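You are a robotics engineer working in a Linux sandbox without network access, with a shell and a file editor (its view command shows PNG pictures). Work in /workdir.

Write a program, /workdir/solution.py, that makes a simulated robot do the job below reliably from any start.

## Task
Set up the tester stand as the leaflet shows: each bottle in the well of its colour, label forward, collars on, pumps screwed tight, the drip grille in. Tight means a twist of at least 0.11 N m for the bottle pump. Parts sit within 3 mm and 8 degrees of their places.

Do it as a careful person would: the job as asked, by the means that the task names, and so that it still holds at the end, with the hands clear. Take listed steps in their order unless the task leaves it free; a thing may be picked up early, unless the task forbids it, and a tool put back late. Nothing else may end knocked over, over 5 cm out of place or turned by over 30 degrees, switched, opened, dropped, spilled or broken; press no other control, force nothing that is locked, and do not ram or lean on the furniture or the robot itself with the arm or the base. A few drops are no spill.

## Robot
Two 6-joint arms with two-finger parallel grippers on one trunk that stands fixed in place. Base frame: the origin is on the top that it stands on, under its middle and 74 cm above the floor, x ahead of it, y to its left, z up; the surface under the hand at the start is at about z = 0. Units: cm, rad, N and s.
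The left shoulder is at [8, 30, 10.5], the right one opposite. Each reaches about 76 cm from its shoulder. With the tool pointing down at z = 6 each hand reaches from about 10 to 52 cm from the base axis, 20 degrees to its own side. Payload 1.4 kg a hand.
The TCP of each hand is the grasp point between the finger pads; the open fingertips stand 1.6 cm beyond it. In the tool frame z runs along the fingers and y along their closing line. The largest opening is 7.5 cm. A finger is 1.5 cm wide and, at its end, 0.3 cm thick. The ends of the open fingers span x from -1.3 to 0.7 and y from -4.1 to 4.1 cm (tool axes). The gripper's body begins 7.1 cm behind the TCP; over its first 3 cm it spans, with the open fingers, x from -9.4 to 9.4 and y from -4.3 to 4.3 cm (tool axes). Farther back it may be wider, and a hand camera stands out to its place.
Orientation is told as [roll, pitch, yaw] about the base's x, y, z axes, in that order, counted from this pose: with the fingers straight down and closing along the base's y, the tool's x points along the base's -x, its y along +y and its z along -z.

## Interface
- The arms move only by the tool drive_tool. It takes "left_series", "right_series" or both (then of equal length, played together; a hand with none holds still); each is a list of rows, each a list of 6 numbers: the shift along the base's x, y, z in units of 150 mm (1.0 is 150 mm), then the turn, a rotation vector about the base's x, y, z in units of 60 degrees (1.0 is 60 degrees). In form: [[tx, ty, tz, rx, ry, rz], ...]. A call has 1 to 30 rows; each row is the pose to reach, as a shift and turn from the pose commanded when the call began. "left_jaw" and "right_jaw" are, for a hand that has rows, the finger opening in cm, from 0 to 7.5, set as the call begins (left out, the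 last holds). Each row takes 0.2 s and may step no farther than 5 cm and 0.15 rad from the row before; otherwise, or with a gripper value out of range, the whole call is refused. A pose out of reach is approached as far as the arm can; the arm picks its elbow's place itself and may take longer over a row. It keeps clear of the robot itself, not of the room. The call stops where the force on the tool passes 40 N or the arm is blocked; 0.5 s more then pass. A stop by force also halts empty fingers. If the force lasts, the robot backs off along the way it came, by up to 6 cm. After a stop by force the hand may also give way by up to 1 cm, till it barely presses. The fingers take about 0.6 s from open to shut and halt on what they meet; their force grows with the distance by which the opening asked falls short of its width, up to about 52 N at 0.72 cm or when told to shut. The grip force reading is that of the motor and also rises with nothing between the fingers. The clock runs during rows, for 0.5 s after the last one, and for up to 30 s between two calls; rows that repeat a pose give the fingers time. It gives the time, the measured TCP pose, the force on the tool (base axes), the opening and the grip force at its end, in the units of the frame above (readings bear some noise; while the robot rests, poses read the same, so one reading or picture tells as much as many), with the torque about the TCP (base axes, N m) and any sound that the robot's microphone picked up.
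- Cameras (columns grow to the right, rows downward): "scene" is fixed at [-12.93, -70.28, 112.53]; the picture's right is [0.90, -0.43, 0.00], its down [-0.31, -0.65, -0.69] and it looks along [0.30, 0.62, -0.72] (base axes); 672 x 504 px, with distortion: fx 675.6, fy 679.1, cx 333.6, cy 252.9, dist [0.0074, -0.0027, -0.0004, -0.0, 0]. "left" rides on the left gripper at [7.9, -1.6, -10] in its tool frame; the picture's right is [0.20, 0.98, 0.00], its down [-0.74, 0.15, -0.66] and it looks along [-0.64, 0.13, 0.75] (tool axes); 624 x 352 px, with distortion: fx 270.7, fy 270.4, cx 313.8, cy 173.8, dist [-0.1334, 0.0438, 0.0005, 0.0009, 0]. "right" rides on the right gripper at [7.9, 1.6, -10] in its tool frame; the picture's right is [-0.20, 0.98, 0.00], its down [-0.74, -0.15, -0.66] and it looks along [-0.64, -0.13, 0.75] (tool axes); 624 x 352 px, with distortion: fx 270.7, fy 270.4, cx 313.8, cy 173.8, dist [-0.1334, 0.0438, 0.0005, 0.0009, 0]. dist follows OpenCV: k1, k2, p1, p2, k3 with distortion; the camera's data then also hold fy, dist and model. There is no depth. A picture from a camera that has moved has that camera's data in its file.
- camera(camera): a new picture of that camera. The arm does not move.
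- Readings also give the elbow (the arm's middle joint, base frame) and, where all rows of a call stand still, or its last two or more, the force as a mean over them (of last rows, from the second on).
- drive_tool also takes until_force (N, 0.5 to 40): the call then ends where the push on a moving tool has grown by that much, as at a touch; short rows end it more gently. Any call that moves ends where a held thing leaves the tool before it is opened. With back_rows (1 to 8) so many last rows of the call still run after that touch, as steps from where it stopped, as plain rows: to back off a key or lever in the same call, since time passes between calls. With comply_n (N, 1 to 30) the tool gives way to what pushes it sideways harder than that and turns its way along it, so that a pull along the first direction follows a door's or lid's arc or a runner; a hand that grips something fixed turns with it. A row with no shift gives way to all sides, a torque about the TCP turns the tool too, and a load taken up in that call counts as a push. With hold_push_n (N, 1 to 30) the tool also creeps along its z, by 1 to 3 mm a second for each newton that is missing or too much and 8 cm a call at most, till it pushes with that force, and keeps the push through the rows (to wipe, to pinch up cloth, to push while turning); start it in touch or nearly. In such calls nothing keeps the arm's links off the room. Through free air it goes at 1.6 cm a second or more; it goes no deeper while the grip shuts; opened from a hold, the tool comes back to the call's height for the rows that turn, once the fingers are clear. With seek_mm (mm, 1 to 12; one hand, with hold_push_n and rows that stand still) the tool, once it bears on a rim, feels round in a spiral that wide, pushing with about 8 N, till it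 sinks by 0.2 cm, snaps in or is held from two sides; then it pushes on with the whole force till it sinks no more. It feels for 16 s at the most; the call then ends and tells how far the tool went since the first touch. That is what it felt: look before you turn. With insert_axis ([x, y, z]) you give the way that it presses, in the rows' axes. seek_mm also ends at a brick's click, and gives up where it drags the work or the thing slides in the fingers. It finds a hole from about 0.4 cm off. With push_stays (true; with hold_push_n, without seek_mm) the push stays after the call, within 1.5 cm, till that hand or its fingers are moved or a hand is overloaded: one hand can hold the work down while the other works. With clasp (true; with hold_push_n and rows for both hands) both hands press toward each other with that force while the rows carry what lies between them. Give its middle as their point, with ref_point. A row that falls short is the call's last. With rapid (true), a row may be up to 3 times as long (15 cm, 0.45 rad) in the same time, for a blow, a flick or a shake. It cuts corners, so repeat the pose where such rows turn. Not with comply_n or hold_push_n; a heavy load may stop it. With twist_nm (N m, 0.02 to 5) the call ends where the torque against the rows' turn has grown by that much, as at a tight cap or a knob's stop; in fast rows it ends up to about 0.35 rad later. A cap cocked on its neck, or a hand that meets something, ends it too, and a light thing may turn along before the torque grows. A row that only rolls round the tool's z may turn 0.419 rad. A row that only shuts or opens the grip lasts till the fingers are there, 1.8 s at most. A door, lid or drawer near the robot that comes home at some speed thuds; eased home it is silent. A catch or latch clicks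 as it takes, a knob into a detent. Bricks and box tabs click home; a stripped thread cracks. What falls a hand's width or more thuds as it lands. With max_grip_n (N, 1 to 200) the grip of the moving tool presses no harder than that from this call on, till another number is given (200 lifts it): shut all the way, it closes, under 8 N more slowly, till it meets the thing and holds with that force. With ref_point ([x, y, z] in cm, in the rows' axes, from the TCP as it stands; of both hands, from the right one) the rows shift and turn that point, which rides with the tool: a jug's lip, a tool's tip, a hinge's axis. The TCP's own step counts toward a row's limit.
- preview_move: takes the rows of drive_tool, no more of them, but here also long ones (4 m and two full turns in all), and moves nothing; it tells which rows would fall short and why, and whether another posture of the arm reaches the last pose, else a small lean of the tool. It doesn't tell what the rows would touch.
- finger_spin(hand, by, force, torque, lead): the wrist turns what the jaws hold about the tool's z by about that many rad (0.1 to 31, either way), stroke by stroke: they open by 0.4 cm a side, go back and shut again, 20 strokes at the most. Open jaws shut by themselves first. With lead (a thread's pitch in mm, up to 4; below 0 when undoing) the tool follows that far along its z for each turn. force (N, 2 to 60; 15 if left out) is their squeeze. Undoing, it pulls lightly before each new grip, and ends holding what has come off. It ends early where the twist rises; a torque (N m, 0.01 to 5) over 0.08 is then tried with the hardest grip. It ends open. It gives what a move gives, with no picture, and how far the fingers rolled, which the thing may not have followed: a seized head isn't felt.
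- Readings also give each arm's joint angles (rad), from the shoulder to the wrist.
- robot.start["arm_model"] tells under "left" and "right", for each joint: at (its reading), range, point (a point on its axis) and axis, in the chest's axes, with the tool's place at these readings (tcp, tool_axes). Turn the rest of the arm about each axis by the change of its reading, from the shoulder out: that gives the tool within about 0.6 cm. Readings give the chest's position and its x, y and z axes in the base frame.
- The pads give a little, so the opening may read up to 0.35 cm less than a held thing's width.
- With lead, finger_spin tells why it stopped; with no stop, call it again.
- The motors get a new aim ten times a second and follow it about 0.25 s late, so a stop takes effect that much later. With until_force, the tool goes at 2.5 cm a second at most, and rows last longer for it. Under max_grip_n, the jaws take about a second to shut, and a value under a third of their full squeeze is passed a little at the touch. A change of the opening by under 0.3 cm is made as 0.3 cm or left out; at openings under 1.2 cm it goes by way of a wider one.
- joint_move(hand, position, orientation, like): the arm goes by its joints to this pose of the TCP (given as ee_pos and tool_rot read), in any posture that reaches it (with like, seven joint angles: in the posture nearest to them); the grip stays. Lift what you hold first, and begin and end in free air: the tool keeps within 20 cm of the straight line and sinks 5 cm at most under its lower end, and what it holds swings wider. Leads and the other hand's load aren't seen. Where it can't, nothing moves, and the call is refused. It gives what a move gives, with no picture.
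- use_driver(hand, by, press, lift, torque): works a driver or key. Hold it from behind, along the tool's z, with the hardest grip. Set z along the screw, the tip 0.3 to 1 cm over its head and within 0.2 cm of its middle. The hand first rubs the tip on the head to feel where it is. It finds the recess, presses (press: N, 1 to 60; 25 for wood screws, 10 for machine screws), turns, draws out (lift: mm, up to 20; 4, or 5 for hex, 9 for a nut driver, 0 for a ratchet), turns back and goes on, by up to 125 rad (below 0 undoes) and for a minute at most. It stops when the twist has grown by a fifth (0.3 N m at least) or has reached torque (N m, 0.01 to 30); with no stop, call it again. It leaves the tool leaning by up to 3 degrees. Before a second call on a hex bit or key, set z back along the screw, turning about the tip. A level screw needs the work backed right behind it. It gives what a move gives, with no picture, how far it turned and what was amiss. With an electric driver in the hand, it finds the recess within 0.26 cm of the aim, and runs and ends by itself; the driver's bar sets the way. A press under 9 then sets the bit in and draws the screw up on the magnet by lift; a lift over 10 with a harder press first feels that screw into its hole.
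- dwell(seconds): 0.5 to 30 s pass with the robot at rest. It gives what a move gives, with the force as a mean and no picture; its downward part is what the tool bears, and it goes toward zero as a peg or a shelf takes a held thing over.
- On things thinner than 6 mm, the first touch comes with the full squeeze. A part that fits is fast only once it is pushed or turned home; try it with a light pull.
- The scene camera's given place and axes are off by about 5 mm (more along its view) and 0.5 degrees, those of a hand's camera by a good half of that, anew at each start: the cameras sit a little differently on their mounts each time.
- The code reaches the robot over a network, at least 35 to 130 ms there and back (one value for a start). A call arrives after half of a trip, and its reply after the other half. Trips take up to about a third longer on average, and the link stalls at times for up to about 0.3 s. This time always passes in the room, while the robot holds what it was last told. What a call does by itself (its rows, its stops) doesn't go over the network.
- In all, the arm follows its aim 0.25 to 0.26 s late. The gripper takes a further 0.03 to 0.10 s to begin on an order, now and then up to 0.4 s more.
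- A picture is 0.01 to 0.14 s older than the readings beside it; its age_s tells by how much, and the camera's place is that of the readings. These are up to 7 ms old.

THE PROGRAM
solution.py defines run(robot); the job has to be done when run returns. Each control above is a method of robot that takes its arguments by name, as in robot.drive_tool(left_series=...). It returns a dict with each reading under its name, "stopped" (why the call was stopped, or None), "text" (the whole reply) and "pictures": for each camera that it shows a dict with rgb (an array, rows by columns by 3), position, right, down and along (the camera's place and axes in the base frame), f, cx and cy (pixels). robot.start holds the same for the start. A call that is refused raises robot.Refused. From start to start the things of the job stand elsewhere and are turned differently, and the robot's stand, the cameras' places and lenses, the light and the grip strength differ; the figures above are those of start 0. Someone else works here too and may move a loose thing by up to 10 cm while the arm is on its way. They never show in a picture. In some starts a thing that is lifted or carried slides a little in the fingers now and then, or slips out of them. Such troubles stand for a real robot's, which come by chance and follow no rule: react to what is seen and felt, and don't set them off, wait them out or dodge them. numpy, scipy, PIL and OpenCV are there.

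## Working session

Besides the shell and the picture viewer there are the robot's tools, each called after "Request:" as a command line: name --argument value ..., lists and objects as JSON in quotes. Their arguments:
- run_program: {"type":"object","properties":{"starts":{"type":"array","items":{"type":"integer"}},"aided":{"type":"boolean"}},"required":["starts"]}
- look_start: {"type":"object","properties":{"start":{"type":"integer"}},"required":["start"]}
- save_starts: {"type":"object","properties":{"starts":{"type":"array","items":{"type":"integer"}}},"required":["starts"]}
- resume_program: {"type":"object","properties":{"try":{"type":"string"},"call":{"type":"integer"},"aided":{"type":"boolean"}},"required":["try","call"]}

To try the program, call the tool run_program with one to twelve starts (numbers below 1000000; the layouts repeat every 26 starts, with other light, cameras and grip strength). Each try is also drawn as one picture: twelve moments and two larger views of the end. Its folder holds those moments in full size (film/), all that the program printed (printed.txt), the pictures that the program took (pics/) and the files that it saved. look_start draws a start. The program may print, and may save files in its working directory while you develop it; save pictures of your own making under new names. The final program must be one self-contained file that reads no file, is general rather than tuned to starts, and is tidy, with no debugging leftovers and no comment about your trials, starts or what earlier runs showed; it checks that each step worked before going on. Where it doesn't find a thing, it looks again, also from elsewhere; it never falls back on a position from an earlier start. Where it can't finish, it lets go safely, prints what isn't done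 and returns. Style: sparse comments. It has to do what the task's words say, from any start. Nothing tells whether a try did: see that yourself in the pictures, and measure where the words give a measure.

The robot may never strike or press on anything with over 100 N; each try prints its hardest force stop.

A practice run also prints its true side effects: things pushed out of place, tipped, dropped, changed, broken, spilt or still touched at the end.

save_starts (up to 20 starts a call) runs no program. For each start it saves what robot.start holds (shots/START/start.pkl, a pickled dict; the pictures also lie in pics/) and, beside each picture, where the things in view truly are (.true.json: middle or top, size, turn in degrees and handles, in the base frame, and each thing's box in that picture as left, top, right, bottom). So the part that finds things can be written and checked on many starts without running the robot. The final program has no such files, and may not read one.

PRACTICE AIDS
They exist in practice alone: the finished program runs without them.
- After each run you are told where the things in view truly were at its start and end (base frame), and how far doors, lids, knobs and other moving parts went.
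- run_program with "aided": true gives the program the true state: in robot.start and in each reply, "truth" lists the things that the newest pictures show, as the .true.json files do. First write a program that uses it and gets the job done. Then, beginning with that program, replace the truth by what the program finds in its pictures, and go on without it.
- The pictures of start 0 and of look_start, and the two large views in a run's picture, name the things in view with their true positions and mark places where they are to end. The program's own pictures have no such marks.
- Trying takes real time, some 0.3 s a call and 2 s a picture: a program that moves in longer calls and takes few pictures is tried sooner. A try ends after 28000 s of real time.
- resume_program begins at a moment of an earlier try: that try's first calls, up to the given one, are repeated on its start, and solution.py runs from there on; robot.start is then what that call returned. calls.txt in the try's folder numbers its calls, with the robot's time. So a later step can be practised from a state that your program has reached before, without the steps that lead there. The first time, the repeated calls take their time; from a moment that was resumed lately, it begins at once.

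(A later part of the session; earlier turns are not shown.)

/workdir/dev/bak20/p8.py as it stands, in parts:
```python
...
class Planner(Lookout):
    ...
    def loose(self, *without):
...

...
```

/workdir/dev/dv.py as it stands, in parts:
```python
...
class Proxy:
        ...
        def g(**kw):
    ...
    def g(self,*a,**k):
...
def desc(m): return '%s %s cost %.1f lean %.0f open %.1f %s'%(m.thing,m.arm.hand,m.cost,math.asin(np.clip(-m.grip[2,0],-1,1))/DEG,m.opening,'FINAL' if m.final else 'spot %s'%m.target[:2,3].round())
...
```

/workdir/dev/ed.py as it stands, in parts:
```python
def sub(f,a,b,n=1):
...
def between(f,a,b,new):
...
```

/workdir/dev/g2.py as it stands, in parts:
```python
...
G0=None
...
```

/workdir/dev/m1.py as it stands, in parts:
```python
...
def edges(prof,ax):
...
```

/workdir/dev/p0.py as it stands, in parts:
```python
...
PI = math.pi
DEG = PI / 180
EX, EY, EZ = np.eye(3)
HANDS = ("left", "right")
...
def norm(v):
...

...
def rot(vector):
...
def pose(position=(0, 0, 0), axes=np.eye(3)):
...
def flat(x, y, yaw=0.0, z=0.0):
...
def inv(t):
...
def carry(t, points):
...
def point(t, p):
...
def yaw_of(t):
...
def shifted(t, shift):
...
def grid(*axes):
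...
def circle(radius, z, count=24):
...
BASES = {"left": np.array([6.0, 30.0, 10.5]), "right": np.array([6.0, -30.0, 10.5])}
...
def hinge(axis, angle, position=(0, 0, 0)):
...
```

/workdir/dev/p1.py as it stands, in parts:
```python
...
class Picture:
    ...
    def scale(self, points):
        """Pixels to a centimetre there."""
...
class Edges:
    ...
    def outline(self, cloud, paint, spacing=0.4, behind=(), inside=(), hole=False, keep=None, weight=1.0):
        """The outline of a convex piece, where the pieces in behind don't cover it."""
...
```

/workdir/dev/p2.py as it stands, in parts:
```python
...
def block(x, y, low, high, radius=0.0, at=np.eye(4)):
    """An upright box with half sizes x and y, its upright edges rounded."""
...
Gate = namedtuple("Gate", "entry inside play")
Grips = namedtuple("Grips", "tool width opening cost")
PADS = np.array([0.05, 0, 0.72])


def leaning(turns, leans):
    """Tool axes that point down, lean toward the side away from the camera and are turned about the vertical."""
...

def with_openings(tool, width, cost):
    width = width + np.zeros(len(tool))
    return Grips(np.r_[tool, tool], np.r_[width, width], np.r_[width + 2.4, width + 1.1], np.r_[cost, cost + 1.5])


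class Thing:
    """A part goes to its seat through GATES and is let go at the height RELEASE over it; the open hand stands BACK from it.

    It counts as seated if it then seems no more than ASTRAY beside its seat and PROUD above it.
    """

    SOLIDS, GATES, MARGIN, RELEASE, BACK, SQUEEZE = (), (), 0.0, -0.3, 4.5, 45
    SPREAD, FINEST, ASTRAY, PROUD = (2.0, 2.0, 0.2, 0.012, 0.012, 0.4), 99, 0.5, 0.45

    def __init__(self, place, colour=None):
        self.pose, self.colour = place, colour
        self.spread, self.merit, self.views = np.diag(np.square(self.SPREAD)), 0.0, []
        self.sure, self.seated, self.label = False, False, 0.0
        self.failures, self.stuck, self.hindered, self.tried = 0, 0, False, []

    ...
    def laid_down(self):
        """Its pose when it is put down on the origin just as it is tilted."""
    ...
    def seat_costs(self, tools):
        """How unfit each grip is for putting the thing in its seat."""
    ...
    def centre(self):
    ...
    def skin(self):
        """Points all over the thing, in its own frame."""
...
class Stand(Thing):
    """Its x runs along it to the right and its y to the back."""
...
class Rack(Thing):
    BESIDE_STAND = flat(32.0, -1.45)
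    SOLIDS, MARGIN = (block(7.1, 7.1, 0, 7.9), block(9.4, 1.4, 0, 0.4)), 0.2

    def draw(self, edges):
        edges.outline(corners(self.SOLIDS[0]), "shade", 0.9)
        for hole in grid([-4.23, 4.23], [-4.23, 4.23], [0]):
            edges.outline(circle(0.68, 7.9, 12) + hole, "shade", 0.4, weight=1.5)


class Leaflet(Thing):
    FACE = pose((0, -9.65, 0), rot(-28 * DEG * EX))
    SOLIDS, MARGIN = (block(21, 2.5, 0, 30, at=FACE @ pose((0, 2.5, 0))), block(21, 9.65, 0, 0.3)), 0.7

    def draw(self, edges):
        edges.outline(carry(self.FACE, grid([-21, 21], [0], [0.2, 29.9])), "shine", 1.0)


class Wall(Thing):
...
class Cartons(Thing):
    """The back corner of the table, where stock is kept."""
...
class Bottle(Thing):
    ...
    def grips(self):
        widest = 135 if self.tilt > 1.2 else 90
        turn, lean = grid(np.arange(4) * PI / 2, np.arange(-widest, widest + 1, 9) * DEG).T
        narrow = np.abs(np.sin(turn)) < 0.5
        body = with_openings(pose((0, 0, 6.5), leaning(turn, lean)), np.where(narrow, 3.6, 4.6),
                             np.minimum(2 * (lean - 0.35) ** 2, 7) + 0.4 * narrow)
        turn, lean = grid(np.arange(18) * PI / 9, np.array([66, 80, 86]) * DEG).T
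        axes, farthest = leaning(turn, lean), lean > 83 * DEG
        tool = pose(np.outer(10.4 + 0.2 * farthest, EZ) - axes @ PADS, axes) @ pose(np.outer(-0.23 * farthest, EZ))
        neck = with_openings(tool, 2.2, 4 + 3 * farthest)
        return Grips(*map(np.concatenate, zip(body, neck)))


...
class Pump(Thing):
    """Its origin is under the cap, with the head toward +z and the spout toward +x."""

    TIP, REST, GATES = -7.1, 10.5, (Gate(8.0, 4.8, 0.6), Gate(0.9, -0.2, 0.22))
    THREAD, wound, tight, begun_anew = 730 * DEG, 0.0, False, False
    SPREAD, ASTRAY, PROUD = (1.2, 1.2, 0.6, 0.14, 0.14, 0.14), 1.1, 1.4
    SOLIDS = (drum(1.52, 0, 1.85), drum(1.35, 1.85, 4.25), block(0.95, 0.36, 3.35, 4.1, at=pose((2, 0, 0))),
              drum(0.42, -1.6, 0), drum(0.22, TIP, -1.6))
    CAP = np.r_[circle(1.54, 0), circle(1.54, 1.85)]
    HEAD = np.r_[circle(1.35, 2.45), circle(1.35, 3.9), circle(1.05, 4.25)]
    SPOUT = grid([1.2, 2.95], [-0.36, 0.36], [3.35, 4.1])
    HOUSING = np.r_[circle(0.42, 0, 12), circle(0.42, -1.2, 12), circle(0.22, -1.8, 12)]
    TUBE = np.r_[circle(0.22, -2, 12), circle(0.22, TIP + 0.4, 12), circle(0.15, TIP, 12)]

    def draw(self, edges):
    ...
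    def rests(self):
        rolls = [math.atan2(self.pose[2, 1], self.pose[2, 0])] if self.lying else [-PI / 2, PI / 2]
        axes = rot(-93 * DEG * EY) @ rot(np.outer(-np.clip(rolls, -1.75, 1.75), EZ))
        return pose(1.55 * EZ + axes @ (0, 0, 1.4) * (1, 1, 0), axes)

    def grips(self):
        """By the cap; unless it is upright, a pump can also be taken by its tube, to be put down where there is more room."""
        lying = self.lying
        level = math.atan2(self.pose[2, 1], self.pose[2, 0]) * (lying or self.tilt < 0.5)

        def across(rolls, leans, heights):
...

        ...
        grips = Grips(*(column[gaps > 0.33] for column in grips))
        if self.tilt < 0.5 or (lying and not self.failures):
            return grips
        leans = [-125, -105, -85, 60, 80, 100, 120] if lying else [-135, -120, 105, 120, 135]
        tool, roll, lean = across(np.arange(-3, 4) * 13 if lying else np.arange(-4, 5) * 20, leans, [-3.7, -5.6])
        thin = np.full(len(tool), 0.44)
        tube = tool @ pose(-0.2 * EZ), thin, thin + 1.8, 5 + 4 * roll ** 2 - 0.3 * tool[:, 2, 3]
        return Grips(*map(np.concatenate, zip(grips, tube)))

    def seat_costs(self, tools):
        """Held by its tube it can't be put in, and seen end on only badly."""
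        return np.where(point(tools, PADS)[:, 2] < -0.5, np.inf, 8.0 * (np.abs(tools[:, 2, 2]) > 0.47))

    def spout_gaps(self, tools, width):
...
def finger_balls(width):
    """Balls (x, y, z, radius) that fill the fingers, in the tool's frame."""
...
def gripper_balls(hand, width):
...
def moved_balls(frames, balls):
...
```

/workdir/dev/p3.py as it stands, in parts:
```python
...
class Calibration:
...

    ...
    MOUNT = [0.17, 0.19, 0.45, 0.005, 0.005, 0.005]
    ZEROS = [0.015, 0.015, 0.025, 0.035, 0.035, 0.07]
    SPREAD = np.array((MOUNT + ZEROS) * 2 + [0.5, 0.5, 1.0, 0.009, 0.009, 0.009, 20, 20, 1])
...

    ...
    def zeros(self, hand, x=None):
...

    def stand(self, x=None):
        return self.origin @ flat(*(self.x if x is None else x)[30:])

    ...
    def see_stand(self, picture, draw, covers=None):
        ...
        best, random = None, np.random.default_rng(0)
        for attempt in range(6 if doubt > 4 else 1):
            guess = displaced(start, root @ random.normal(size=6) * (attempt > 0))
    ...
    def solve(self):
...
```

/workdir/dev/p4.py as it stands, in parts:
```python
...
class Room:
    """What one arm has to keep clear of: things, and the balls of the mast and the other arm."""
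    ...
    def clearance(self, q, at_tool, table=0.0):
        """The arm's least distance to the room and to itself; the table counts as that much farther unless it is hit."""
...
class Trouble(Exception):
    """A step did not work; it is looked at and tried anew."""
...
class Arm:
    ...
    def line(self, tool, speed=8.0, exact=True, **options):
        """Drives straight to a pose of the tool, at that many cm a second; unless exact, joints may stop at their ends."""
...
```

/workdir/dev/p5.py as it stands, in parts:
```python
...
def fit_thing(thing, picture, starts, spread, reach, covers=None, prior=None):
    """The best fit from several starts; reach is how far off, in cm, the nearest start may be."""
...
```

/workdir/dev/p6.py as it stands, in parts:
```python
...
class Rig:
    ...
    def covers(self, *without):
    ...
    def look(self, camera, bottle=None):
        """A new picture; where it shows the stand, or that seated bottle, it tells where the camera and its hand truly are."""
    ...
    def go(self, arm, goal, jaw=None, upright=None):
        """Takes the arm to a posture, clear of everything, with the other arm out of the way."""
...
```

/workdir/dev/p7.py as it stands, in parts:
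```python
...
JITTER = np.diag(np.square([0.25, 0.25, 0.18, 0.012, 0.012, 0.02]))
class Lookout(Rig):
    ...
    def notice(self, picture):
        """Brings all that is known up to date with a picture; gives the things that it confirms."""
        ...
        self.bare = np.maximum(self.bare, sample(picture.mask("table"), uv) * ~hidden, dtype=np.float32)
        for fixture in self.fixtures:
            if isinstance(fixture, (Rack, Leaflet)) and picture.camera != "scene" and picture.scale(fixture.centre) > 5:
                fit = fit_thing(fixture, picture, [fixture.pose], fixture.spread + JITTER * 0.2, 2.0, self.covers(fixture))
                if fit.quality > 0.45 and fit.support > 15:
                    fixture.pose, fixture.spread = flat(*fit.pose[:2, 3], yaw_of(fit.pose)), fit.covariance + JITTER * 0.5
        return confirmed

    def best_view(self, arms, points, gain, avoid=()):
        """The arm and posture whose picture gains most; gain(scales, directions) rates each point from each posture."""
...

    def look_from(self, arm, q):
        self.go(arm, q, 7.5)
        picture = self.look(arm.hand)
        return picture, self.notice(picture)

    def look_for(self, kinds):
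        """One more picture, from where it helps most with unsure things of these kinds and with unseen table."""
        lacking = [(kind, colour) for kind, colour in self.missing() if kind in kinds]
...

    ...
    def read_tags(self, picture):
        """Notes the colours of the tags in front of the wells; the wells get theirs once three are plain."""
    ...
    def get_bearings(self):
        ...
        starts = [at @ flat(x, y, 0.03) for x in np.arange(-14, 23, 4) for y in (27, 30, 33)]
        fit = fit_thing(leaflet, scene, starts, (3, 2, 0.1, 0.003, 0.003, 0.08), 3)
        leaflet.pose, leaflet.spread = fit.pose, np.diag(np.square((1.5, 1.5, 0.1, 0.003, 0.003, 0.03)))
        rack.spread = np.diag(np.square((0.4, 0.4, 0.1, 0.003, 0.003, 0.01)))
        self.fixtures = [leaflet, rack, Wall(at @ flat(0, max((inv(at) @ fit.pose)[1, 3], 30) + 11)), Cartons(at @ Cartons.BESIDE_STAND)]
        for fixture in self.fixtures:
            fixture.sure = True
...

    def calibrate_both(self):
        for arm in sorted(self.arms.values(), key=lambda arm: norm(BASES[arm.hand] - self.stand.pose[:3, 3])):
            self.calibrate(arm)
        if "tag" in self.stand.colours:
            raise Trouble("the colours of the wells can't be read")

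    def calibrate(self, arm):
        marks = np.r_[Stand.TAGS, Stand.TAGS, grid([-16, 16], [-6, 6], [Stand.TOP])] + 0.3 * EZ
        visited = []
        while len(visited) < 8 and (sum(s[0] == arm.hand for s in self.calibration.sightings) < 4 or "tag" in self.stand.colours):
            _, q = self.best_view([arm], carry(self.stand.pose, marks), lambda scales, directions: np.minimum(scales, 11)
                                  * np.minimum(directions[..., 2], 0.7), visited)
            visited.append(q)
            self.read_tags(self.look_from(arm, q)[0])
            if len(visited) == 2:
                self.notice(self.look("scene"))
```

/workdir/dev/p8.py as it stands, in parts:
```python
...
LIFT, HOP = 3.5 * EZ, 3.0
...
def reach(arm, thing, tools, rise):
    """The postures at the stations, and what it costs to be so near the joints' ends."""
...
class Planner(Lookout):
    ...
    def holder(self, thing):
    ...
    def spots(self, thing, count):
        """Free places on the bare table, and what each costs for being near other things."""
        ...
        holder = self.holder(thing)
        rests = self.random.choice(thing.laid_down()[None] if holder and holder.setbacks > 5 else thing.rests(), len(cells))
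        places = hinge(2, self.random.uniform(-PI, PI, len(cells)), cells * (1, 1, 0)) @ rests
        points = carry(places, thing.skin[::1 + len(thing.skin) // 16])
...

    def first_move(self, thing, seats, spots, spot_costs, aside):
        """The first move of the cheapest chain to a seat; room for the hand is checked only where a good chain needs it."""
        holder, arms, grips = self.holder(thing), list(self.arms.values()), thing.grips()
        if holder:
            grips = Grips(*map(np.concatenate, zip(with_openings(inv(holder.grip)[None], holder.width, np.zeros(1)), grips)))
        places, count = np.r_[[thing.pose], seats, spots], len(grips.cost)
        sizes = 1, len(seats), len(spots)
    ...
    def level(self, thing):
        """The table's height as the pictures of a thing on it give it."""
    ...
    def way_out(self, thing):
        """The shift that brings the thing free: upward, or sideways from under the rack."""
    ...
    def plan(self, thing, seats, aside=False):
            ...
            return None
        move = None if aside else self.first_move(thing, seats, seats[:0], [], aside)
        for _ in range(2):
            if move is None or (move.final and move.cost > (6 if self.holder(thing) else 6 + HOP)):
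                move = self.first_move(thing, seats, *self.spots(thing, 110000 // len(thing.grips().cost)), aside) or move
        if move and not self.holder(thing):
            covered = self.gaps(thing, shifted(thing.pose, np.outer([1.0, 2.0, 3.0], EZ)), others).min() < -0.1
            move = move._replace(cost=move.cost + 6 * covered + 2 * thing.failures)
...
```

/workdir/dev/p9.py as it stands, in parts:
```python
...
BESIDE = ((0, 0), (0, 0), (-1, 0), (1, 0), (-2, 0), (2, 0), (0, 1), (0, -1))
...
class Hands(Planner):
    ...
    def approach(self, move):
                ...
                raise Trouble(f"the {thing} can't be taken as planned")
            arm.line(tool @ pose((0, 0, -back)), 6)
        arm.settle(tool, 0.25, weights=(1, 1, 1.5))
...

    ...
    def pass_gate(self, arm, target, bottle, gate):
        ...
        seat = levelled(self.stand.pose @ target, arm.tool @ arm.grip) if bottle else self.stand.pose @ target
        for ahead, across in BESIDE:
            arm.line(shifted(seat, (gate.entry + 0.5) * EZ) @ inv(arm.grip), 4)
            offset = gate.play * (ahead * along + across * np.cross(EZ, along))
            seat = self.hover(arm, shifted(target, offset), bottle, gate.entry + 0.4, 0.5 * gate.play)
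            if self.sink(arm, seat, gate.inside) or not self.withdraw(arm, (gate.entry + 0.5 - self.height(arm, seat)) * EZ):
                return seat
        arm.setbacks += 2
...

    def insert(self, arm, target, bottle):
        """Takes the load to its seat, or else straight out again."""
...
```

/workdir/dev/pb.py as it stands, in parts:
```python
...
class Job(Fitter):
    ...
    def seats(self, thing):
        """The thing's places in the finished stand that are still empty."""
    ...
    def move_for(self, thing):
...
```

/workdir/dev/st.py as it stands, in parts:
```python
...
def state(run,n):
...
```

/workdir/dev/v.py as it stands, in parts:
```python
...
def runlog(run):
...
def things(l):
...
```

```bash
cd /workdir/dev; mkdir -p bak21; cp p[0-9a-c].py bak21/; cat > /tmp/e.py <<'E'
from ed import *
sub('p2.py','''    BESIDE_STAND = flat(32.0, -1.45)
    SOLIDS, MARGIN = (block(7.1, 7.1, 0, 7.9), block(9.4, 1.4, 0, 0.4)), 0.2
''','''    BESIDE_STAND, TOP = flat(32.1, -1.67), 8.4
    SOLIDS, SPREAD = (block(7.05, 7.05, 0, TOP), block(9.4, 1.4, 0, 0.4)), (0.4, 0.4, 0.3, 0.004, 0.004, 0.008)
''')
sub('p2.py','''        for hole in grid([-4.23, 4.23], [-4.23, 4.23], [0]):
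            edges.outline(circle(0.68, 7.9, 12) + hole''','''        for hole in grid([-4.2, 4.2], [-4.2, 4.2], [0]):
            edges.outline(circle(0.68, self.TOP, 12) + hole''')
sub('p2.py','''    SOLIDS, MARGIN = (block(21, 2.5, 0, 30, at=FACE @ pose((0, 2.5, 0))), block(21, 9.65, 0, 0.3)), 0.7
''','''    SOLIDS, MARGIN = (block(21, 2.5, 0, 30, at=FACE @ pose((0, 2.5, 0))), block(21, 9.65, 0, 0.3)), 0.7
    SPREAD = (1.5, 1.5, 0.1, 0.003, 0.003, 0.03)
''')
sub('p7.py','''        fit = fit_thing(leaflet, scene, starts, (3, 2, 0.1, 0.003, 0.003, 0.08), 3)
        leaflet.pose, leaflet.spread = fit.pose, np.diag(np.square((1.5, 1.5, 0.1, 0.003, 0.003, 0.03)))
        rack.spread = np.diag(np.square((0.4, 0.4, 0.1, 0.003, 0.003, 0.01)))
        self.fixtures = [leaflet, rack, Wall(at @ flat(0, max((inv(at) @ fit.pose)[1, 3], 30) + 11)), Cartons(at @ Cartons.BESIDE_STAND)]
''','''        leaflet.pose = fit_thing(leaflet, scene, starts, (3, 2, 0.1, 0.003, 0.003, 0.08), 3).pose
        wall = Wall(at @ flat(0, max((inv(at) @ leaflet.pose)[1, 3], 30) + 11))
        self.fixtures = [leaflet, rack, wall, Cartons(at @ Cartons.BESIDE_STAND)]
''')
sub('p7.py','''        for fixture in self.fixtures:
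            if isinstance(fixture, (Rack, Leaflet)) and picture.camera != "scene" and picture.scale(fixture.centre) > 5:
                fit = fit_thing(fixture, picture, [fixture.pose], fixture.spread + JITTER * 0.2, 2.0, self.covers(fixture))
                if fit.quality > 0.45 and fit.support > 15:
                    fixture.pose, fixture.spread = flat(*fit.pose[:2, 3], yaw_of(fit.pose)), fit.covariance + JITTER * 0.5
        return confirmed
''','''        if picture.camera != "scene":
            self.follow_fixtures(picture)
        return confirmed

    def follow_fixtures(self, picture):
        """The leaflet stands loose; the rack is bolted down, but seems a little off where the arm is."""
        leaflet, rack = self.fixtures[:2]
        if picture.scale(leaflet.centre) > 5:
            fit = fit_thing(leaflet, picture, [leaflet.pose], leaflet.spread + JITTER * 0.2, 2.0, self.covers(leaflet))
            if fit.quality > 0.45 and fit.support > 15:
                leaflet.pose, leaflet.spread = flat(*fit.pose[:2, 3], yaw_of(fit.pose)), fit.covariance + JITTER * 0.5
        rack.pose = self.stand.pose @ Rack.BESIDE_STAND
        if picture.scale(rack.centre) > 9:
            fit = fit_thing(rack, picture, [rack.pose], rack.SPREAD, 1.0, self.covers(rack))
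            if fit.quality > 0.55 and fit.support > 25 and fit.strain < 3.5:
                rack.pose = fit.pose
''')
sub('p3.py','ZEROS = [0.015, 0.015, 0.025, 0.035, 0.035, 0.07]','ZEROS = [0.02, 0.012, 0.015, 0.055, 0.04, 0.07]')
sub('p3.py','for attempt in range(6 if doubt > 4 else 1):','for attempt in range(16 if doubt > 14 else 6 if doubt > 4 else 1):')
between('p7.py','    def look_from(self, arm, q):','    def look_for(','')
between('p7.py','    def calibrate_both(self):','            visited.append(q)\n            self.read_tags','''    def calibrate_both(self):
        for arm in sorted(self.arms.values(), key=lambda arm: norm(BASES[arm.hand] - self.stand.pose[:3, 3])):
            self.calibrate(arm)
        if "tag" in self.stand.colours or min(map(self.calibration.count, HANDS)) < 2:
            raise Trouble("the stand and the colours of its wells can't be made out")

    def calibrate(self, arm):
        marks = np.r_[Stand.TAGS, Stand.TAGS, grid([-16, 16], [-6, 6], [Stand.TOP])] + 0.3 * EZ
        visited = []
        while len(visited) < 8 and (self.calibration.count(arm.hand) < 4 or "tag" in self.stand.colours):
            _, q = self.best_view([arm], carry(self.stand.pose, marks), lambda scales, directions: np.minimum(scales, 11)
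                                  * np.minimum(directions[..., 2], 0.7), visited)
''')
sub('p7.py','''            self.read_tags(self.look_from(arm, q)[0])
''','''            self.go(arm, q, 7.5)
            picture = self.look(arm.hand)
            if self.calibration.count(arm.hand):
                self.notice(picture)
                self.read_tags(picture)
''')
sub('p3.py','''    def stand(self, x=None):''','''    def count(self, camera):
        return sum(sighting[0] == camera for sighting in self.sightings)

    def stand(self, x=None):''')
# pump rests, grips, seat costs
sub('p2.py','''        rolls = [math.atan2(self.pose[2, 1], self.pose[2, 0])] if self.lying else [-PI / 2, PI / 2]
        axes = rot(-93 * DEG * EY) @ rot(np.outer(-np.clip(rolls, -1.75, 1.75), EZ))
        return pose(1.55 * EZ + axes @ (0, 0, 1.4) * (1, 1, 0), axes)
''','''        rolls = np.array([math.atan2(self.pose[2, 1], self.pose[2, 0])]) if self.lying else np.arange(12) * PI / 6
        axes = rot(-93 * DEG * EY) @ rot(np.outer(-rolls, EZ))
        heights = np.maximum(-(axes[:, 2] @ self.skin.T).min(1), 1.55)
        return pose(np.outer(heights, EZ) + axes @ (0, 0, 1.4) * (1, 1, 0), axes)
''')
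sub('p2.py','''"""By the cap; unless it is upright, a pump can also be taken by its tube, to be put down where there is more room."""''','''"""By the cap; a pump that stands on its head can also be taken by its tube, to be laid down."""''')
sub('p2.py','''        if self.tilt < 0.5 or (lying and not self.failures):
            return grips
        leans = [-125, -105, -85, 60, 80, 100, 120] if lying else [-135, -120, 105, 120, 135]
        tool, roll, lean = across(np.arange(-3, 4) * 13 if lying else np.arange(-4, 5) * 20, leans, [-3.7, -5.6])
''','''        if lying or self.tilt < 0.5:
            return grips
        tool, roll, lean = across(np.arange(-4, 5) * 20, [-135, -120, 105, 120, 135], [-3.7, -5.6])
''')
sub('p2.py','''        """Held by its tube it can't be put in, and seen end on only badly."""
        return np.where(point(tools, PADS)[:, 2] < -0.5, np.inf, 8.0 * (np.abs(tools[:, 2, 2]) > 0.47))
''','''        """Held by its tube it can't be put in, and only badly unless the camera sees the tube from the side."""
        return np.where(point(tools, PADS)[:, 2] < -0.5, np.inf, np.interp(-tools[:, 2, 0], (0.89, 0.95), (9, 0)))
''')
sub('p2.py','''    THREAD, wound, tight, begun_anew = 730 * DEG, 0.0, False, False
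''','''    THREAD, wound, tight, begun_anew = 730 * DEG, 0.0, False, False
    SHAFTS = Shaft(0.6, 3.5, 3.04), Shaft(-6.2, -2.2, 0.44)
''')
sub('p2.py','''Grips = namedtuple("Grips", "tool width opening cost")
''','''Grips = namedtuple("Grips", "tool width opening cost")
# a round stretch along a thing's axis that the fingers can close on from any side
Shaft = namedtuple("Shaft", "low high width")
''')
sub('p2.py','''    SOLIDS, GATES, MARGIN, RELEASE, BACK, SQUEEZE = (), (), 0.0, -0.3, 4.5, 45''','''    SOLIDS, GATES, SHAFTS, MARGIN, RELEASE, BACK, SQUEEZE = (), (), (), 0.0, -0.3, 4.5, 45''')
sub('p2.py','''def with_openings(''','''def round_shaft(z, turn, lean, skew):
    """Tool poses with the pads round the z axis, their closing line that much askew."""
    axes = leaning(turn, 0 * lean) @ rot(np.outer(skew, EX)) @ rot(np.outer(lean, -EY))
    return pose(np.outer(z, EZ) - axes @ (PADS + 0.25 * EZ), axes)


def with_openings(''')
sub('p8.py','''        rests = self.random.choice(thing.laid_down()[None] if holder and holder.setbacks > 5 else thing.rests(), len(cells))
''','''        rests = np.r_[thing.rests(), [thing.laid_down()]] if holder and holder.setbacks > 5 else thing.rests()
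        rests = self.random.choice(rests, len(cells))
''')
sub('p8.py','''    def first_move(self, thing, seats, spots, spot_costs, aside):''','''    def odd_grips(self, thing, arm, shaft):
        """A few grips from any side, found by trying many and varying those that leave the hand most room."""
        room, itself, opening = self.room(arm, thing, alone=True), Room(None, [thing], []), shaft.width + 1.7
        room.ground, balls = self.level(thing), gripper_balls(arm.hand, opening)
        low, high = np.array([(shaft.low, -4, -2.6, -0.55), (shaft.high, 4, 2.6, 0.55)])
        tries = self.random.uniform(low, high, (30000, 4))
        for blur in (0.04, 0.025, 0.012, 0):
            q, costs = reach(arm, thing, thing.pose @ round_shaft(*tries.T), self.way_out(thing))
            keep = np.flatnonzero(np.isfinite(costs))[:1000]
            tries, q = tries[keep], q[:, keep]
            tools, squared = thing.pose @ round_shaft(*tries.T), thing.pose @ round_shaft(*(tries * (1, 1, 1, 0)).T)
            gaps = [room.clearance(postures, balls, 0.75) for postures in q]
            gaps += [3 * itself.gaps(moved_balls(tools @ pose(-back * EZ), balls)) - 0.3 for back in (0, 1.5, 3)]
            gaps += [10 * itself.gaps(moved_balls(squared, finger_balls(shaft.width + 0.3)))]
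            worth = np.minimum(np.min(gaps, 0), 1) - 0.6 * np.abs(tries[:, 3]) - 0.05 * costs[keep]
            order = np.argsort(-worth)[:30]
            best = tries[order][np.min(gaps[3:], 0)[order] > 0][:3]
            tries = np.repeat(tries[order], 20, 0)
            tries = np.clip(tries + self.random.normal(0, blur, tries.shape) * (high - low), low, high)
        return Grips(round_shaft(*best.T), *(np.full(len(best), value) for value in (shaft.width, opening, 7.0)))

    def first_move(self, thing, grips, seats, spots, spot_costs, aside):''')
sub('p8.py','''        holder, arms, grips = self.holder(thing), list(self.arms.values()), thing.grips()
        if holder:
            grips = Grips(*map(np.concatenate, zip(with_openings(inv(holder.grip)[None], holder.width, np.zeros(1)), grips)))
''','''        holder, arms = self.holder(thing), list(self.arms.values())
        if holder:
            grips = joined(with_openings(inv(holder.grip)[None], holder.width, np.zeros(1)), grips)
''')
sub('p8.py','''        move = None if aside else self.first_move(thing, seats, seats[:0], [], aside)
        for _ in range(2):
            if move is None or (move.final and move.cost > (6 if self.holder(thing) else 6 + HOP)):
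                move = self.first_move(thing, seats, *self.spots(thing, 110000 // len(thing.grips().cost)), aside) or move
        if move and not self.holder(thing):
''','''        grips, holder = thing.grips(), self.holder(thing)
        move = None if aside else self.first_move(thing, grips, seats, seats[:0], [], aside)
        for last in (False, True):
            if last and not move and not holder and thing.failures and thing.SHAFTS:
                grips = joined(grips, *(self.odd_grips(thing, arm, shaft) for arm in self.arms.values() for shaft in thing.SHAFTS))
            if move is None or (move.final and move.cost > (6 if holder else 6 + HOP)):
                move = self.first_move(thing, grips, seats, *self.spots(thing, 110000 // len(grips.cost)), aside) or move
        if move and not holder:
''')
sub('p2.py','''class Thing:''','''def joined(*grips):
    return Grips(*map(np.concatenate, zip(*grips)))


class Thing:''')
sub('p2.py','return Grips(*map(np.concatenate, zip(body, neck)))','return joined(body, neck)')
sub('p2.py','return Grips(*map(np.concatenate, zip(grips, tube)))','return joined(grips, tube)')
sub('p9.py','''            arm.line(tool @ pose((0, 0, -back)), 6)''','''            arm.line(tool @ pose((0, 0, -back)), 6 if back else 3.5)''')
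sub('p9.py','''        for ahead, across in BESIDE:
''','''        for ahead, across in BESIDE:
            q = arm.solve(shifted(seat, 0.3 * EZ)[None] @ inv(arm.grip))[0]
            if self.room(arm, alone=True).clearance(q, gripper_balls(arm.hand, arm.width), 0.75)[0] < -0.4:
                arm.setbacks += 1
                raise Trouble(f"the hand has no room to put the {arm.load} in as it is held")
''')
E
PYTHONPATH=. python /tmp/e.py; grep -n "look_from" p*.py dv.py e7.py; cat e7.py; cat ed.py; cat > /tmp/g3.py <<'E'
import sys; sys.path.insert(0,'/workdir/dev')
from st import *
for run,n,at in (('022_start51',612,(37,-1)),('020_start13',750,(72,-51)),('020_start13',700,(72,-51))):
    r,d,L,l=state(run,n); r.fixtures[1].pose=r.stand.pose@Rack.BESIDE_STAND
    t=[t for t in r.loose() if isinstance(t,Pump) and norm(t.centre[:2]-at)<5][0]; t.failures=1
    for rep in range(2):
      for a in r.arms.values():
        for s in t.SHAFTS:
            t0=time.time(); g=r.odd_grips(t,a,s); room=r.room(a,t,alone=True)
            q,c=reach(a,t,t.pose@g.tool,r.way_out(t)); G=np.array([room.clearance(p,gripper_balls(a.hand,s.width+1.7),.75) for p in q])
            print(run,a.hand,s,'%.1fs'%(time.time()-t0),G.T.round(2).tolist()[:2],c.round(1)[:2],[(point(T,PADS)[2].round(1),round(math.asin(T[2,1])/DEG)) for T in g.tool][:2])
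    for stuck in (0,2,4): t.stuck=stuck; t0=time.time(); print(stuck,desc(r.move_for(t)),'%.1fs'%(time.time()-t0))
E
python /tmp/g3.py
```

```text
import sys as _sys, io as _io
_run=run
def run(robot):
    out=_sys.stdout; _sys.stdout=buf=_io.StringIO(); t0=_time.time(); c0=_time.process_time(); p=Proxy(robot)
    try: _run(p)
    except Exception: print('CRASH',_tb.format_exc()[-900:])
    _sys.stdout=out; s=buf.getvalue(); open('out.txt','w').write(s)
    print(s.strip().split('\n')[-1][:200],'troubles',s.count('TROUBLE'),'crash',s.count('CRASH'),'t %d wall %d cpu %d'%(p.t,_time.time()-t0,_time.process_time()-c0))
    dump()
def sub(f,a,b,n=1):
    s=open(f).read(); assert a in s,(f,a); open(f,'w').write(s.replace(a,b) if n==0 else s.replace(a,b,n))
def between(f,a,b,new):
    s=open(f).read(); i=s.index(a); j=s.index(b,i) if b else len(s); open(f,'w').write(s[:i]+new+s[j:])
022_start51 left Shaft(low=0.6, high=3.5, width=3.04) 0.7s [[-0.12, 0.37, 0.83], [-0.19, 0.24, 0.32]] [0.4 0.4] [(np.float64(2.4), 26), (np.float64(1.1), 31)]
022_start51 left Shaft(low=-6.2, high=-2.2, width=0.44) 0.5s [[0.95, 1.14, 0.95], [0.99, 1.3, 0.99]] [0.9 0.8] [(np.float64(-6.0), 30), (np.float64(-6.1), 30)]
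022_start51 right Shaft(low=0.6, high=3.5, width=3.04) 0.6s [[0.39, 0.74, 0.72], [0.34, 0.62, 0.95]] [2.  1.7] [(np.float64(0.6), 19), (np.float64(0.6), 20)]
022_start51 right Shaft(low=-6.2, high=-2.2, width=0.44) 0.4s [[1.03, 1.69, 1.03], [0.93, 1.73, 0.98]] [0.3 0.3] [(np.float64(-6.4), 19), (np.float64(-6.4), 17)]
022_start51 left Shaft(low=0.6, high=3.5, width=3.04) 0.6s [[-0.17, 0.28, 0.59], [-0.18, 0.19, 0.8]] [0.4 0.4] [(np.float64(1.3), 32), (np.float64(1.6), 29)]
022_start51 left Shaft(low=-6.2, high=-2.2, width=0.44) 0.5s [[0.99, 1.09, 0.99], [0.96, 1.0, 0.96]] [1.  1.3] [(np.float64(-6.1), 29), (np.float64(-6.1), 28)]
022_start51 right Shaft(low=0.6, high=3.5, width=3.04) 0.6s [[0.68, 1.02, 1.34], [0.61, 0.93, 1.22]] [0.9 0.8] [(np.float64(0.9), 30), (np.float64(0.9), 29)]
022_start51 right Shaft(low=-6.2, high=-2.2, width=0.44) 0.4s [[1.03, 1.63, 1.03], [1.03, 1.67, 1.03]] [0.3 0.3] [(np.float64(-6.3), 21), (np.float64(-6.3), 21)]
0 None 3.9s
2 None 3.8s
4 None 3.9s
020_start13 left Shaft(low=0.6, high=3.5, width=3.04) 0.1s [] [] []
020_start13 left Shaft(low=-6.2, high=-2.2, width=0.44) 0.1s [] [] []
020_start13 right Shaft(low=0.6, high=3.5, width=3.04) 0.5s [] [] []
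020_start13 right Shaft(low=-6.2, high=-2.2, width=0.44) 0.5s [] [] []
020_start13 left Shaft(low=0.6, high=3.5, width=3.04) 0.1s [] [] []
020_start13 left Shaft(low=-6.2, high=-2.2, width=0.44) 0.1s [] [] []
020_start13 right Shaft(low=0.6, high=3.5, width=3.04) 0.4s [[-1.31, -0.09, -0.02], [-1.32, -0.1, 0.03]] [0.8 0.9] [(np.float64(3.3), -13), (np.float64(3.4), -13)]
020_start13 right Shaft(low=-6.2, high=-2.2, width=0.44) 0.4s [] [] []
0 None 2.0s
2 None 2.0s
4 None 2.1s
020_start13 left Shaft(low=0.6, high=3.5, width=3.04) 0.1s [] [] []
020_start13 left Shaft(low=-6.2, high=-2.2, width=0.44) 0.1s [] [] []
020_start13 right Shaft(low=0.6, high=3.5, width=3.04) 0.4s [] [] []
020_start13 right Shaft(low=-6.2, high=-2.2, width=0.44) 0.5s [] [] []
020_start13 left Shaft(low=0.6, high=3.5, width=3.04) 0.1s [] [] []
020_start13 left Shaft(low=-6.2, high=-2.2, width=0.44) 0.1s [] [] []
020_start13 right Shaft(low=0.6, high=3.5, width=3.04) 0.5s [[-1.31, -0.09, -0.02], [-1.32, -0.1, 0.03]] [0.8 0.9] [(np.float64(3.3), -13), (np.float64(3.4), -13)]
020_start13 right Shaft(low=-6.2, high=-2.2, width=0.44) 0.5s [] [] []
0 None 2.3s
2 None 2.2s
4 None 1.9s
```

```bash
cd /workdir/dev; sed -n 140,191p p0.py; cat > /tmp/g4.py <<'E'
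import sys; sys.path.insert(0,'/workdir/dev')
from st import *
r,d,L,l=state('022_start51',612); r.fixtures[1].pose=r.stand.pose@Rack.BESIDE_STAND
t=[t for t in r.loose() if isinstance(t,Pump) and norm(t.centre[:2]-(37,-1))<5][0]; t.failures=1
print([(str(x),x.centre.round(),x.sure) for x in r.loose()], len(r.seats(t)))
g=joined(t.grips(),*(r.odd_grips(t,a,s) for a in r.arms.values() for s in t.SHAFTS)); S=r.spots(t,1000); print(len(S[0]))
print(desc(r.first_move(t,g,r.seats(t),*S,True)), desc(r.first_move(t,g,r.seats(t),*S,False)))
print(t.seat_costs(g.tool).round(1))
E
python /tmp/g4.py
```

```text
    out[..., j, i], out[..., i, j] = np.sin(angle), -np.sin(angle)
    out[..., axis, axis] = out[..., 3, 3] = 1
    out[..., :3, 3] = position
    return out


def links(hand, q):
    """The poses of the six links and of the tool."""
    q = np.moveaxis(np.asarray(q, float), -1, 0)
    out = [hinge(2, q[0], BASES[hand])]
    for step in (hinge(1, q[1], (2, 0, 0)), hinge(1, q[2] - PI / 2, (0, 0, UPPER_ARM)),
                 hinge(1, q[3], (FOREARM[0], 0, FOREARM[1])), hinge(2, q[4], (WRIST, 0, 0)),
                 hinge(0, q[5]), FLANGE_TO_TOOL):
        out.append(out[-1] @ step)
    return out


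def forward(hand, q):
    return links(hand, q)[-1]


def inverse(hand, tool, zeros=0.0):
    """Joint angles for tool poses, and how far they stay inside their ranges (below 0: out of reach)."""
    flange = tool @ inv(FLANGE_TO_TOOL)
    w = flange[..., :3, 3] - BASES[hand]
    swing = np.arctan2(w[..., 1], w[..., 0])
    r = (hinge(2, -swing) @ flange)[..., :3, :3]
    side = np.arcsin(np.clip(r[..., 1, 0], -1, 1))
    pitch = np.arctan2(-r[..., 2, 0], r[..., 0, 0])
    roll = np.arctan2(-r[..., 1, 2], r[..., 1, 1])
    out = np.hypot(w[..., 0], w[..., 1]) - 2 - WRIST * np.cos(pitch)
    up = w[..., 2] + WRIST * np.sin(pitch)
    fore, crook = math.hypot(*FOREARM), math.atan2(FOREARM[1], FOREARM[0])
    cosine = (out ** 2 + up ** 2 - UPPER_ARM ** 2 - fore ** 2) / (2 * UPPER_ARM * fore)
    bend = np.arccos(np.clip(cosine, -1, 1))
    shoulder = np.arctan2(out, up) - np.arctan2(fore * np.sin(bend), UPPER_ARM + fore * np.cos(bend))
    elbow = bend + crook
    q = np.stack([swing, shoulder, elbow, pitch - shoulder - elbow + PI / 2, side, roll], -1)
    return q, np.minimum(slack(q - zeros), 0.3 * (bend - 0.08) - np.maximum(cosine - 1, 0))


def slack(q):
    return np.minimum(q - LOWER, UPPER - q).min(-1)


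def jacobian(hand, q):
    """The tool's step in its own axes for a small turn of each joint."""
    frames = links(hand, q)
    tool = frames[-1]
    axes = np.array([f[:3, i] for f, i in zip(frames, (2, 1, 1, 1, 2, 0))])
    levers = tool[:3, 3] - np.array([f[:3, 3] for f in frames[:6]])
    return np.vstack([(np.cross(axes, levers) @ tool[:3, :3]).T, (axes @ tool[:3, :3]).T])
[('pump', array([37., -0.,  1.]), True)] 24
1000
pump left cost 18.0 lean -52 open 2.1 spot [ 37. -23.] None
[ 9.  9.  9.  9.  9.  9.  9.  9.  9.  9.  9.  9.  9.  9.  9.  9.  9.  9.  9.  0.  0.  9.  9.  9.  9.  9.  9.  9.  9.  9.  9.  9.  9.  9.  9.  9.  9.  9.  9.  9.  0.  0.
  9.  9.  9. inf inf inf  9.  9.  9. inf inf inf]
```

```bash
cd /workdir/dev; sed -i 's/^a=r.arms\[.right.\]; room/r.fixtures[1].pose=r.stand.pose@Rack.BESIDE_STAND\n&/' /tmp/g2.py; python /tmp/g2.py | awk 'NR<7 || NR%3==1'; python - <<'E'
import sys; sys.path.insert(0,'/workdir/dev')
from v import *
for run in ('019_start13','020_start13'):
    d,L=runlog(run); X=[]
    for l in L['pics']:
        T=[tuple(x['centre']) for x in (l['truth'] or []) if 'pump' in x['name'] and x['centre'][0]>66]
        if T and (not X or X[-1]!=T): X.append(T)
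    print(run,X)
    th=things(L['pics'][-1]); print([(t.colour,t.centre.round(1)) for t in th if isinstance(t,Bottle)],{t['name']:t['centre'] for l in L['pics'] for t in l['truth'] or [] if 'tester bottle' in t['name']})
E
```

```text
[[  0.06  -0.05  -1.    72.54]
 [ -0.97  -0.24  -0.05 -51.04]
 [ -0.24   0.97  -0.07   1.63]
 [  0.     0.     0.     1.  ]]
[{'name': 'bottle pump', 'centre': [75.0, -49.7, 1.5], 'size': [3.1, 4.6, 11.4], 'yaw': -96.0, 'tilt': 93, 'foot_top_z': [-0.9, 3.8]}]
rack [30.461 -1.807  0.   ]
cap gap -0.46 s 0.9 dz 0.4 margin 0.01 z [ 0.83  0.16 -0.54] y [ 0.55 -0.01  0.84] x [-0.13  0.99  0.09] [-0.5   1.41  0.37  0.48  0.56  1.27]
head gap -0.27 s 2.8 dz 0.4 margin 0.06 z [ 0.81  0.23 -0.53] y [0.55 0.02 0.84] x [-0.2   0.97  0.11] [-0.53  1.33  0.52  0.46  0.66  1.2 ]
tube gap -0.65 s -3.9 dz 0.4 margin 0.01 z [ 0.87  0.01 -0.5 ] y [ 0.45 -0.43  0.78] x [0.2  0.9  0.38] [-0.43  1.46  0.35  0.32  0.39  1.79]
tip gap 1.29 s 3.1 dz 1.4 margin 0.01 z [ 0.86  0.44 -0.27] y [0.23 0.15 0.96] x [-0.46  0.89 -0.03] [-0.59  1.5   0.35  0.24  1.    1.09]
019_start13 [[(75.0, -49.7, 1.5)], [(66.2, -51.0, 1.5), (75.0, -50.1, 1.4)], [(66.2, -51.0, 1.6), (75.0, -50.4, 1.3)], [(66.2, -51.0, 1.6)], [(66.2, -51.0, 1.6), (75.0, -50.4, 1.3)], [(66.2, -51.0, 1.6)], [(66.2, -51.0, 1.6), (75.0, -50.4, 1.3)], [(66.2, -51.0, 1.6)], [(66.2, -51.0, 1.6), (75.0, -50.4, 1.3)], [(66.2, -51.0, 1.6)], [(66.2, -51.0, 1.6), (75.0, -50.4, 1.3)], [(66.2, -51.0, 1.6)], [(66.2, -51.0, 1.6), (75.0, -50.4, 1.3)], [(66.2, -51.0, 1.6)], [(66.2, -51.0, 1.6), (75.0, -50.4, 1.3)]]
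[('green', array([ 47.3, -18.7,   5.3])), ('orange', array([ 41.7, -12.8,   5.3])), ('pink', array([ 53. , -24.7,   5.3])), ('blue', array([36. , -6.8,  5.3]))] {'blue tester bottle': [36.2, -5.8, 6.5], 'orange tester bottle': [42.0, -11.6, 6.5], 'green tester bottle': [47.7, -17.4, 6.5], 'pink tester bottle': [53.6, -23.2, 6.5]}
020_start13 [[(75.0, -49.7, 1.5)]]
[('blue', array([36. , -6.8,  5.3])), ('pink', array([ 53. , -24.6,   5.3])), ('orange', array([ 41.6, -12.8,   5.3])), ('green', array([ 47.3, -18.7,   5.3]))] {'blue tester bottle': [36.2, -5.8, 6.5], 'orange tester bottle': [41.9, -11.6, 6.5], 'green tester bottle': [47.8, -17.4, 6.5], 'pink tester bottle': [53.7, -23.2, 6.5]}
```

```bash
cd /workdir/dev; cat > /tmp/e.py <<'E'
from ed import *
sub('p2.py','''# a round stretch along a thing's axis that the fingers can close on from any side
Shaft = namedtuple("Shaft", "low high width")
''','''# a stretch of a thing, along a frame's z, that the fingers can close on from any side
Shaft = namedtuple("Shaft", "frame length width opening")
''')
sub('p2.py','''    SHAFTS = Shaft(0.6, 3.5, 3.04), Shaft(-6.2, -2.2, 0.44)
''','''    SHAFTS = (Shaft(pose(0.6 * EZ), 2.9, 3.04, 4.3), Shaft(pose(-6.2 * EZ), 4.0, 0.44, 2.1),
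              Shaft(hinge(1, PI / 2, (1.9, 0, 3.72)), 0.7, 0.73, 2.0))
''')
between('p2.py','def round_shaft(','def with_openings(','''def round_shaft(shaft, along, turn, lean, skew):
    """Tool poses with the pads round the shaft, their closing line that much askew."""
    axes = leaning(turn, 0 * lean) @ rot(np.outer(skew, EX)) @ rot(np.outer(lean, -EY))
    return shaft.frame @ pose(np.outer(along, EZ) - axes @ (PADS + 0.25 * EZ), axes)


''')
between('p8.py','    def odd_grips(','    def first_move(','''    def odd_grips(self, thing, arm, shaft):
        """A few grips from any side, found by trying many and varying those that leave the hand most room."""
        room, itself, balls = self.room(arm, thing, alone=True), Room(None, [thing], []), gripper_balls(arm.hand, shaft.opening)
        room.ground, rise = self.level(thing), self.way_out(thing)
        low, high = np.array([(0, -4, -3.3, -0.55), (shaft.length, 4, 3.3, 0.55)])
        tries = self.random.uniform(low, high, (40000, 4))
        for blur in (0.04, 0.03, 0.02, 0.01, 0):
            q, costs = reach(arm, thing, thing.pose @ round_shaft(shaft, *tries.T), rise)
            keep = np.flatnonzero(np.isfinite(costs))[:1000]
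            tries, q = tries[keep], q[:, keep]
            tools, squared = (thing.pose @ round_shaft(shaft, *(tries * (1, 1, 1, askew)).T) for askew in (1, 0))
            sweeps = [moved_balls(tools @ pose(-back * EZ), balls) for back in (0, 1.5, 3)]
            own = np.min([itself.gaps(sweep) for sweep in sweeps + [moved_balls(squared, finger_balls(shaft.width + 0.5))]], 0)
            worth = np.min([room.clearance(postures, balls, 0.75) for postures in q], 0).clip(max=1)
            worth += 4 * np.minimum(own - 0.2, 0) - 0.6 * np.abs(tries[:, 3]) - 0.05 * costs[keep]
            order = np.argsort(-worth)[:30]
            best = tries[order[own[order] > 0.08][:3]]
            tries = np.repeat(tries[order], 20, 0)
            tries = np.clip(tries + self.random.normal(0, blur, tries.shape) * (high - low), low, high)
        return Grips(round_shaft(shaft, *best.T), *(np.full(len(best), value) for value in (shaft.width, shaft.opening, 7.0)))

''')
sub('p8.py','''                grips = joined(grips, *(self.odd_grips(thing, arm, shaft) for arm in self.arms.values() for shaft in thing.SHAFTS))
''','''                grips = joined(grips, *(self.odd_grips(thing, arm, shaft) for arm in self.arms.values() for shaft in thing.SHAFTS))
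                aside = True
''')
E
PYTHONPATH=. python /tmp/e.py; cat > /tmp/g3.py <<'E'
import sys; sys.path.insert(0,'/workdir/dev')
from st import *
for run,n,at in (('022_start51',612,(37,-1)),('020_start13',750,(72,-51)),('020_start13',100,(74,-51))):
    r,d,L,l=state(run,n); r.fixtures[1].pose=r.stand.pose@Rack.BESIDE_STAND
    r.things=[t for t in r.things if t.sure]
    t=[t for t in r.loose() if isinstance(t,Pump) and norm(t.centre[:2]-at)<5][0]; t.failures=1; print(t.pose[:3].round(2).tolist())
    for rep in range(2):
      for a in r.arms.values():
        for s in t.SHAFTS:
            t0=time.time(); g=r.odd_grips(t,a,s); room=r.room(a,t,alone=True); room.ground=r.level(t)
            if not len(g.cost): continue
            q,c=reach(a,t,t.pose@g.tool,r.way_out(t)); G=np.array([room.clearance(p,gripper_balls(a.hand,s.opening),.75) for p in q])
            T=inv(s.frame)@g.tool[0]; W=t.pose@g.tool[0]
            print(run,a.hand,s.width,'%.1fs'%(time.time()-t0),G.T.round(2).tolist()[:2],c.round(1)[:1],point(T,PADS)[2].round(1),'skew',round(math.asin(T[2,1])/DEG),'z',W[:3,2].round(2),'y',W[:3,1].round(2))
    for stuck in (0,2,4): t.stuck=stuck; t0=time.time(); print(stuck,desc(r.move_for(t)),'%.1fs'%(time.time()-t0))
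E
python /tmp/g3.py
```

```text
[[-0.71, 0.58, -0.39, 37.35], [-0.23, 0.33, 0.91, -1.23], [0.66, 0.74, -0.1, 1.56]]
022_start51 left 3.04 0.8s [[0.36, 0.56, 0.53], [0.36, 0.6, 0.45]] [0.5] 0.7 skew 30 z [-0.16 -0.38 -0.91] y [ 0.54  0.74 -0.4 ]
022_start51 left 0.44 0.6s [[0.99, 1.0, 0.99], [0.95, 0.95, 0.95]] [0.7] 0.2 skew 31 z [-0.17 -0.57 -0.8 ] y [ 0.43  0.69 -0.58]
022_start51 left 0.73 0.7s [[1.07, 2.39, 1.64], [1.03, 1.71, 1.34]] [0.4] 0.7 skew 0 z [ 0.2   0.08 -0.98] y [-0.3   0.95  0.02]
022_start51 right 3.04 0.7s [[0.47, 0.86, 0.76], [0.47, 0.85, 0.77]] [1.2] 0.7 skew 14 z [-0.26  0.2  -0.94] y [-0.96 -0.12  0.24]
022_start51 right 0.44 0.5s [[1.0, 1.58, 1.0], [1.0, 1.77, 1.0]] [0.3] 0.2 skew 18 z [-0.09  0.82 -0.56] y [0.31 0.56 0.77]
022_start51 right 0.73 0.7s [[1.15, 2.2, 2.51], [1.21, 2.67, 2.32]] [0.3] 0.7 skew 11 z [ 0.63  0.07 -0.78] y [-0.71 -0.34 -0.61]
022_start51 left 3.04 0.7s [[0.36, 0.49, 0.51], [0.39, 0.43, 0.51]] [0.4] 0.6 skew 30 z [-0.12 -0.39 -0.91] y [ 0.54  0.75 -0.39]
022_start51 left 0.44 0.5s [[1.03, 1.02, 1.03], [1.0, 1.25, 1.0]] [0.6] 0.1 skew 31 z [-0.15 -0.59 -0.79] y [ 0.43  0.68 -0.59]
022_start51 left 0.73 0.7s [[1.07, 2.09, 1.58], [1.07, 2.41, 1.69]] [0.4] 0.9 skew -3 z [ 0.15  0.04 -0.99] y [-0.24  0.97  0.  ]
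022_start51 right 3.04 0.7s [[0.46, 0.88, 0.47], [0.45, 0.75, 0.8]] [0.3] 1.8 skew -21 z [ 0.49 -0.01 -0.87] y [-0.63 -0.7  -0.34]
022_start51 right 0.44 0.5s [[1.0, 2.09, 1.0], [1.08, 2.28, 1.09]] [0.4] 0.4 skew 22 z [-0.21  0.81 -0.55] y [0.2  0.58 0.79]
022_start51 right 0.73 0.7s [[1.12, 2.06, 2.58], [1.03, 2.3, 2.59]] [0.3] 0.9 skew 9 z [ 0.64  0.09 -0.77] y [-0.72 -0.3  -0.63]
0 pump right cost 19.3 lean -8 open 2.0 spot [ 37. -16.] 6.1s
2 pump right cost 19.1 lean -9 open 2.0 spot [ 35. -20.] 6.0s
4 pump right cost 19.1 lean -5 open 2.0 spot [ 36. -20.] 6.2s
[[0.06, -0.05, -1.0, 72.54], [-0.97, -0.24, -0.05, -51.04], [-0.24, 0.97, -0.07, 1.63]]
020_start13 right 3.04 0.6s [[-1.08, 0.54, -0.15], [-1.08, 0.58, -0.1]] [0.8] 2.6 skew -19 z [ 0.9   0.32 -0.29] y [0.25 0.16 0.95]
020_start13 right 0.44 0.6s [[-2.71, -2.93, -1.7], [-2.88, -3.02, -1.8]] [2.3] 2.5 skew 5 z [ 0.88 -0.14 -0.46] y [-0.1   0.88 -0.46]
020_start13 right 0.73 0.5s [[-0.56, -0.19, -0.38], [-0.56, -0.12, -0.42]] [0.5] 0.2 skew 7 z [ 0.82 -0.1  -0.56] y [ 0.52 -0.29  0.8 ]
020_start13 right 3.04 0.6s [[-1.08, 0.69, -0.04], [-1.14, 0.09, -0.21]] [0.8] 2.8 skew -20 z [ 0.9   0.32 -0.3 ] y [0.28 0.11 0.95]
020_start13 right 0.44 0.5s [[-2.93, -2.92, -1.75], [-2.81, -2.96, -1.74]] [1.8] 3.2 skew -1 z [ 0.87 -0.13 -0.47] y [-0.01  0.95 -0.3 ]
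020_start13 right 0.73 0.5s [[-0.5, 0.27, -0.08], [-0.6, -0.07, -0.21]] [1.4] 0.4 skew 2 z [ 0.68 -0.07 -0.73] y [ 0.72 -0.15  0.68]
0 None 3.2s
2 None 3.1s
4 None 4.4s
[[-0.36, 0.15, -0.92, 75.01], [0.33, -0.9, -0.27, -50.53], [-0.88, -0.4, 0.27, 0.92]]
020_start13 right 3.04 0.5s [[-0.63, 0.27, -0.03], [-0.68, 0.31, -0.09]] [2.2] 3.1 skew 7 z [ 0.91  0.36 -0.2 ] y [-0.07  0.6   0.8 ]
020_start13 right 0.44 0.6s [[-5.69, -5.67, -5.18], [-5.7, -4.96, -4.61]] [2.3] 3.1 skew -1 z [ 0.83 -0.51 -0.24] y [-0.27  0.01 -0.96]
020_start13 right 3.04 0.5s [[-0.69, 0.0, 0.09], [-0.75, 0.27, -0.1]] [2.4] 3.1 skew 4 z [ 0.91  0.35 -0.24] y [-0.05  0.66  0.75]
020_start13 right 0.44 0.6s [[-5.51, -5.57, -5.15], [-5.69, -5.66, -5.29]] [1.8] 3.9 skew -4 z [ 0.8  -0.55 -0.23] y [-0.23  0.06 -0.97]
0 None 2.5s
2 None 2.5s
4 None 2.4s
```

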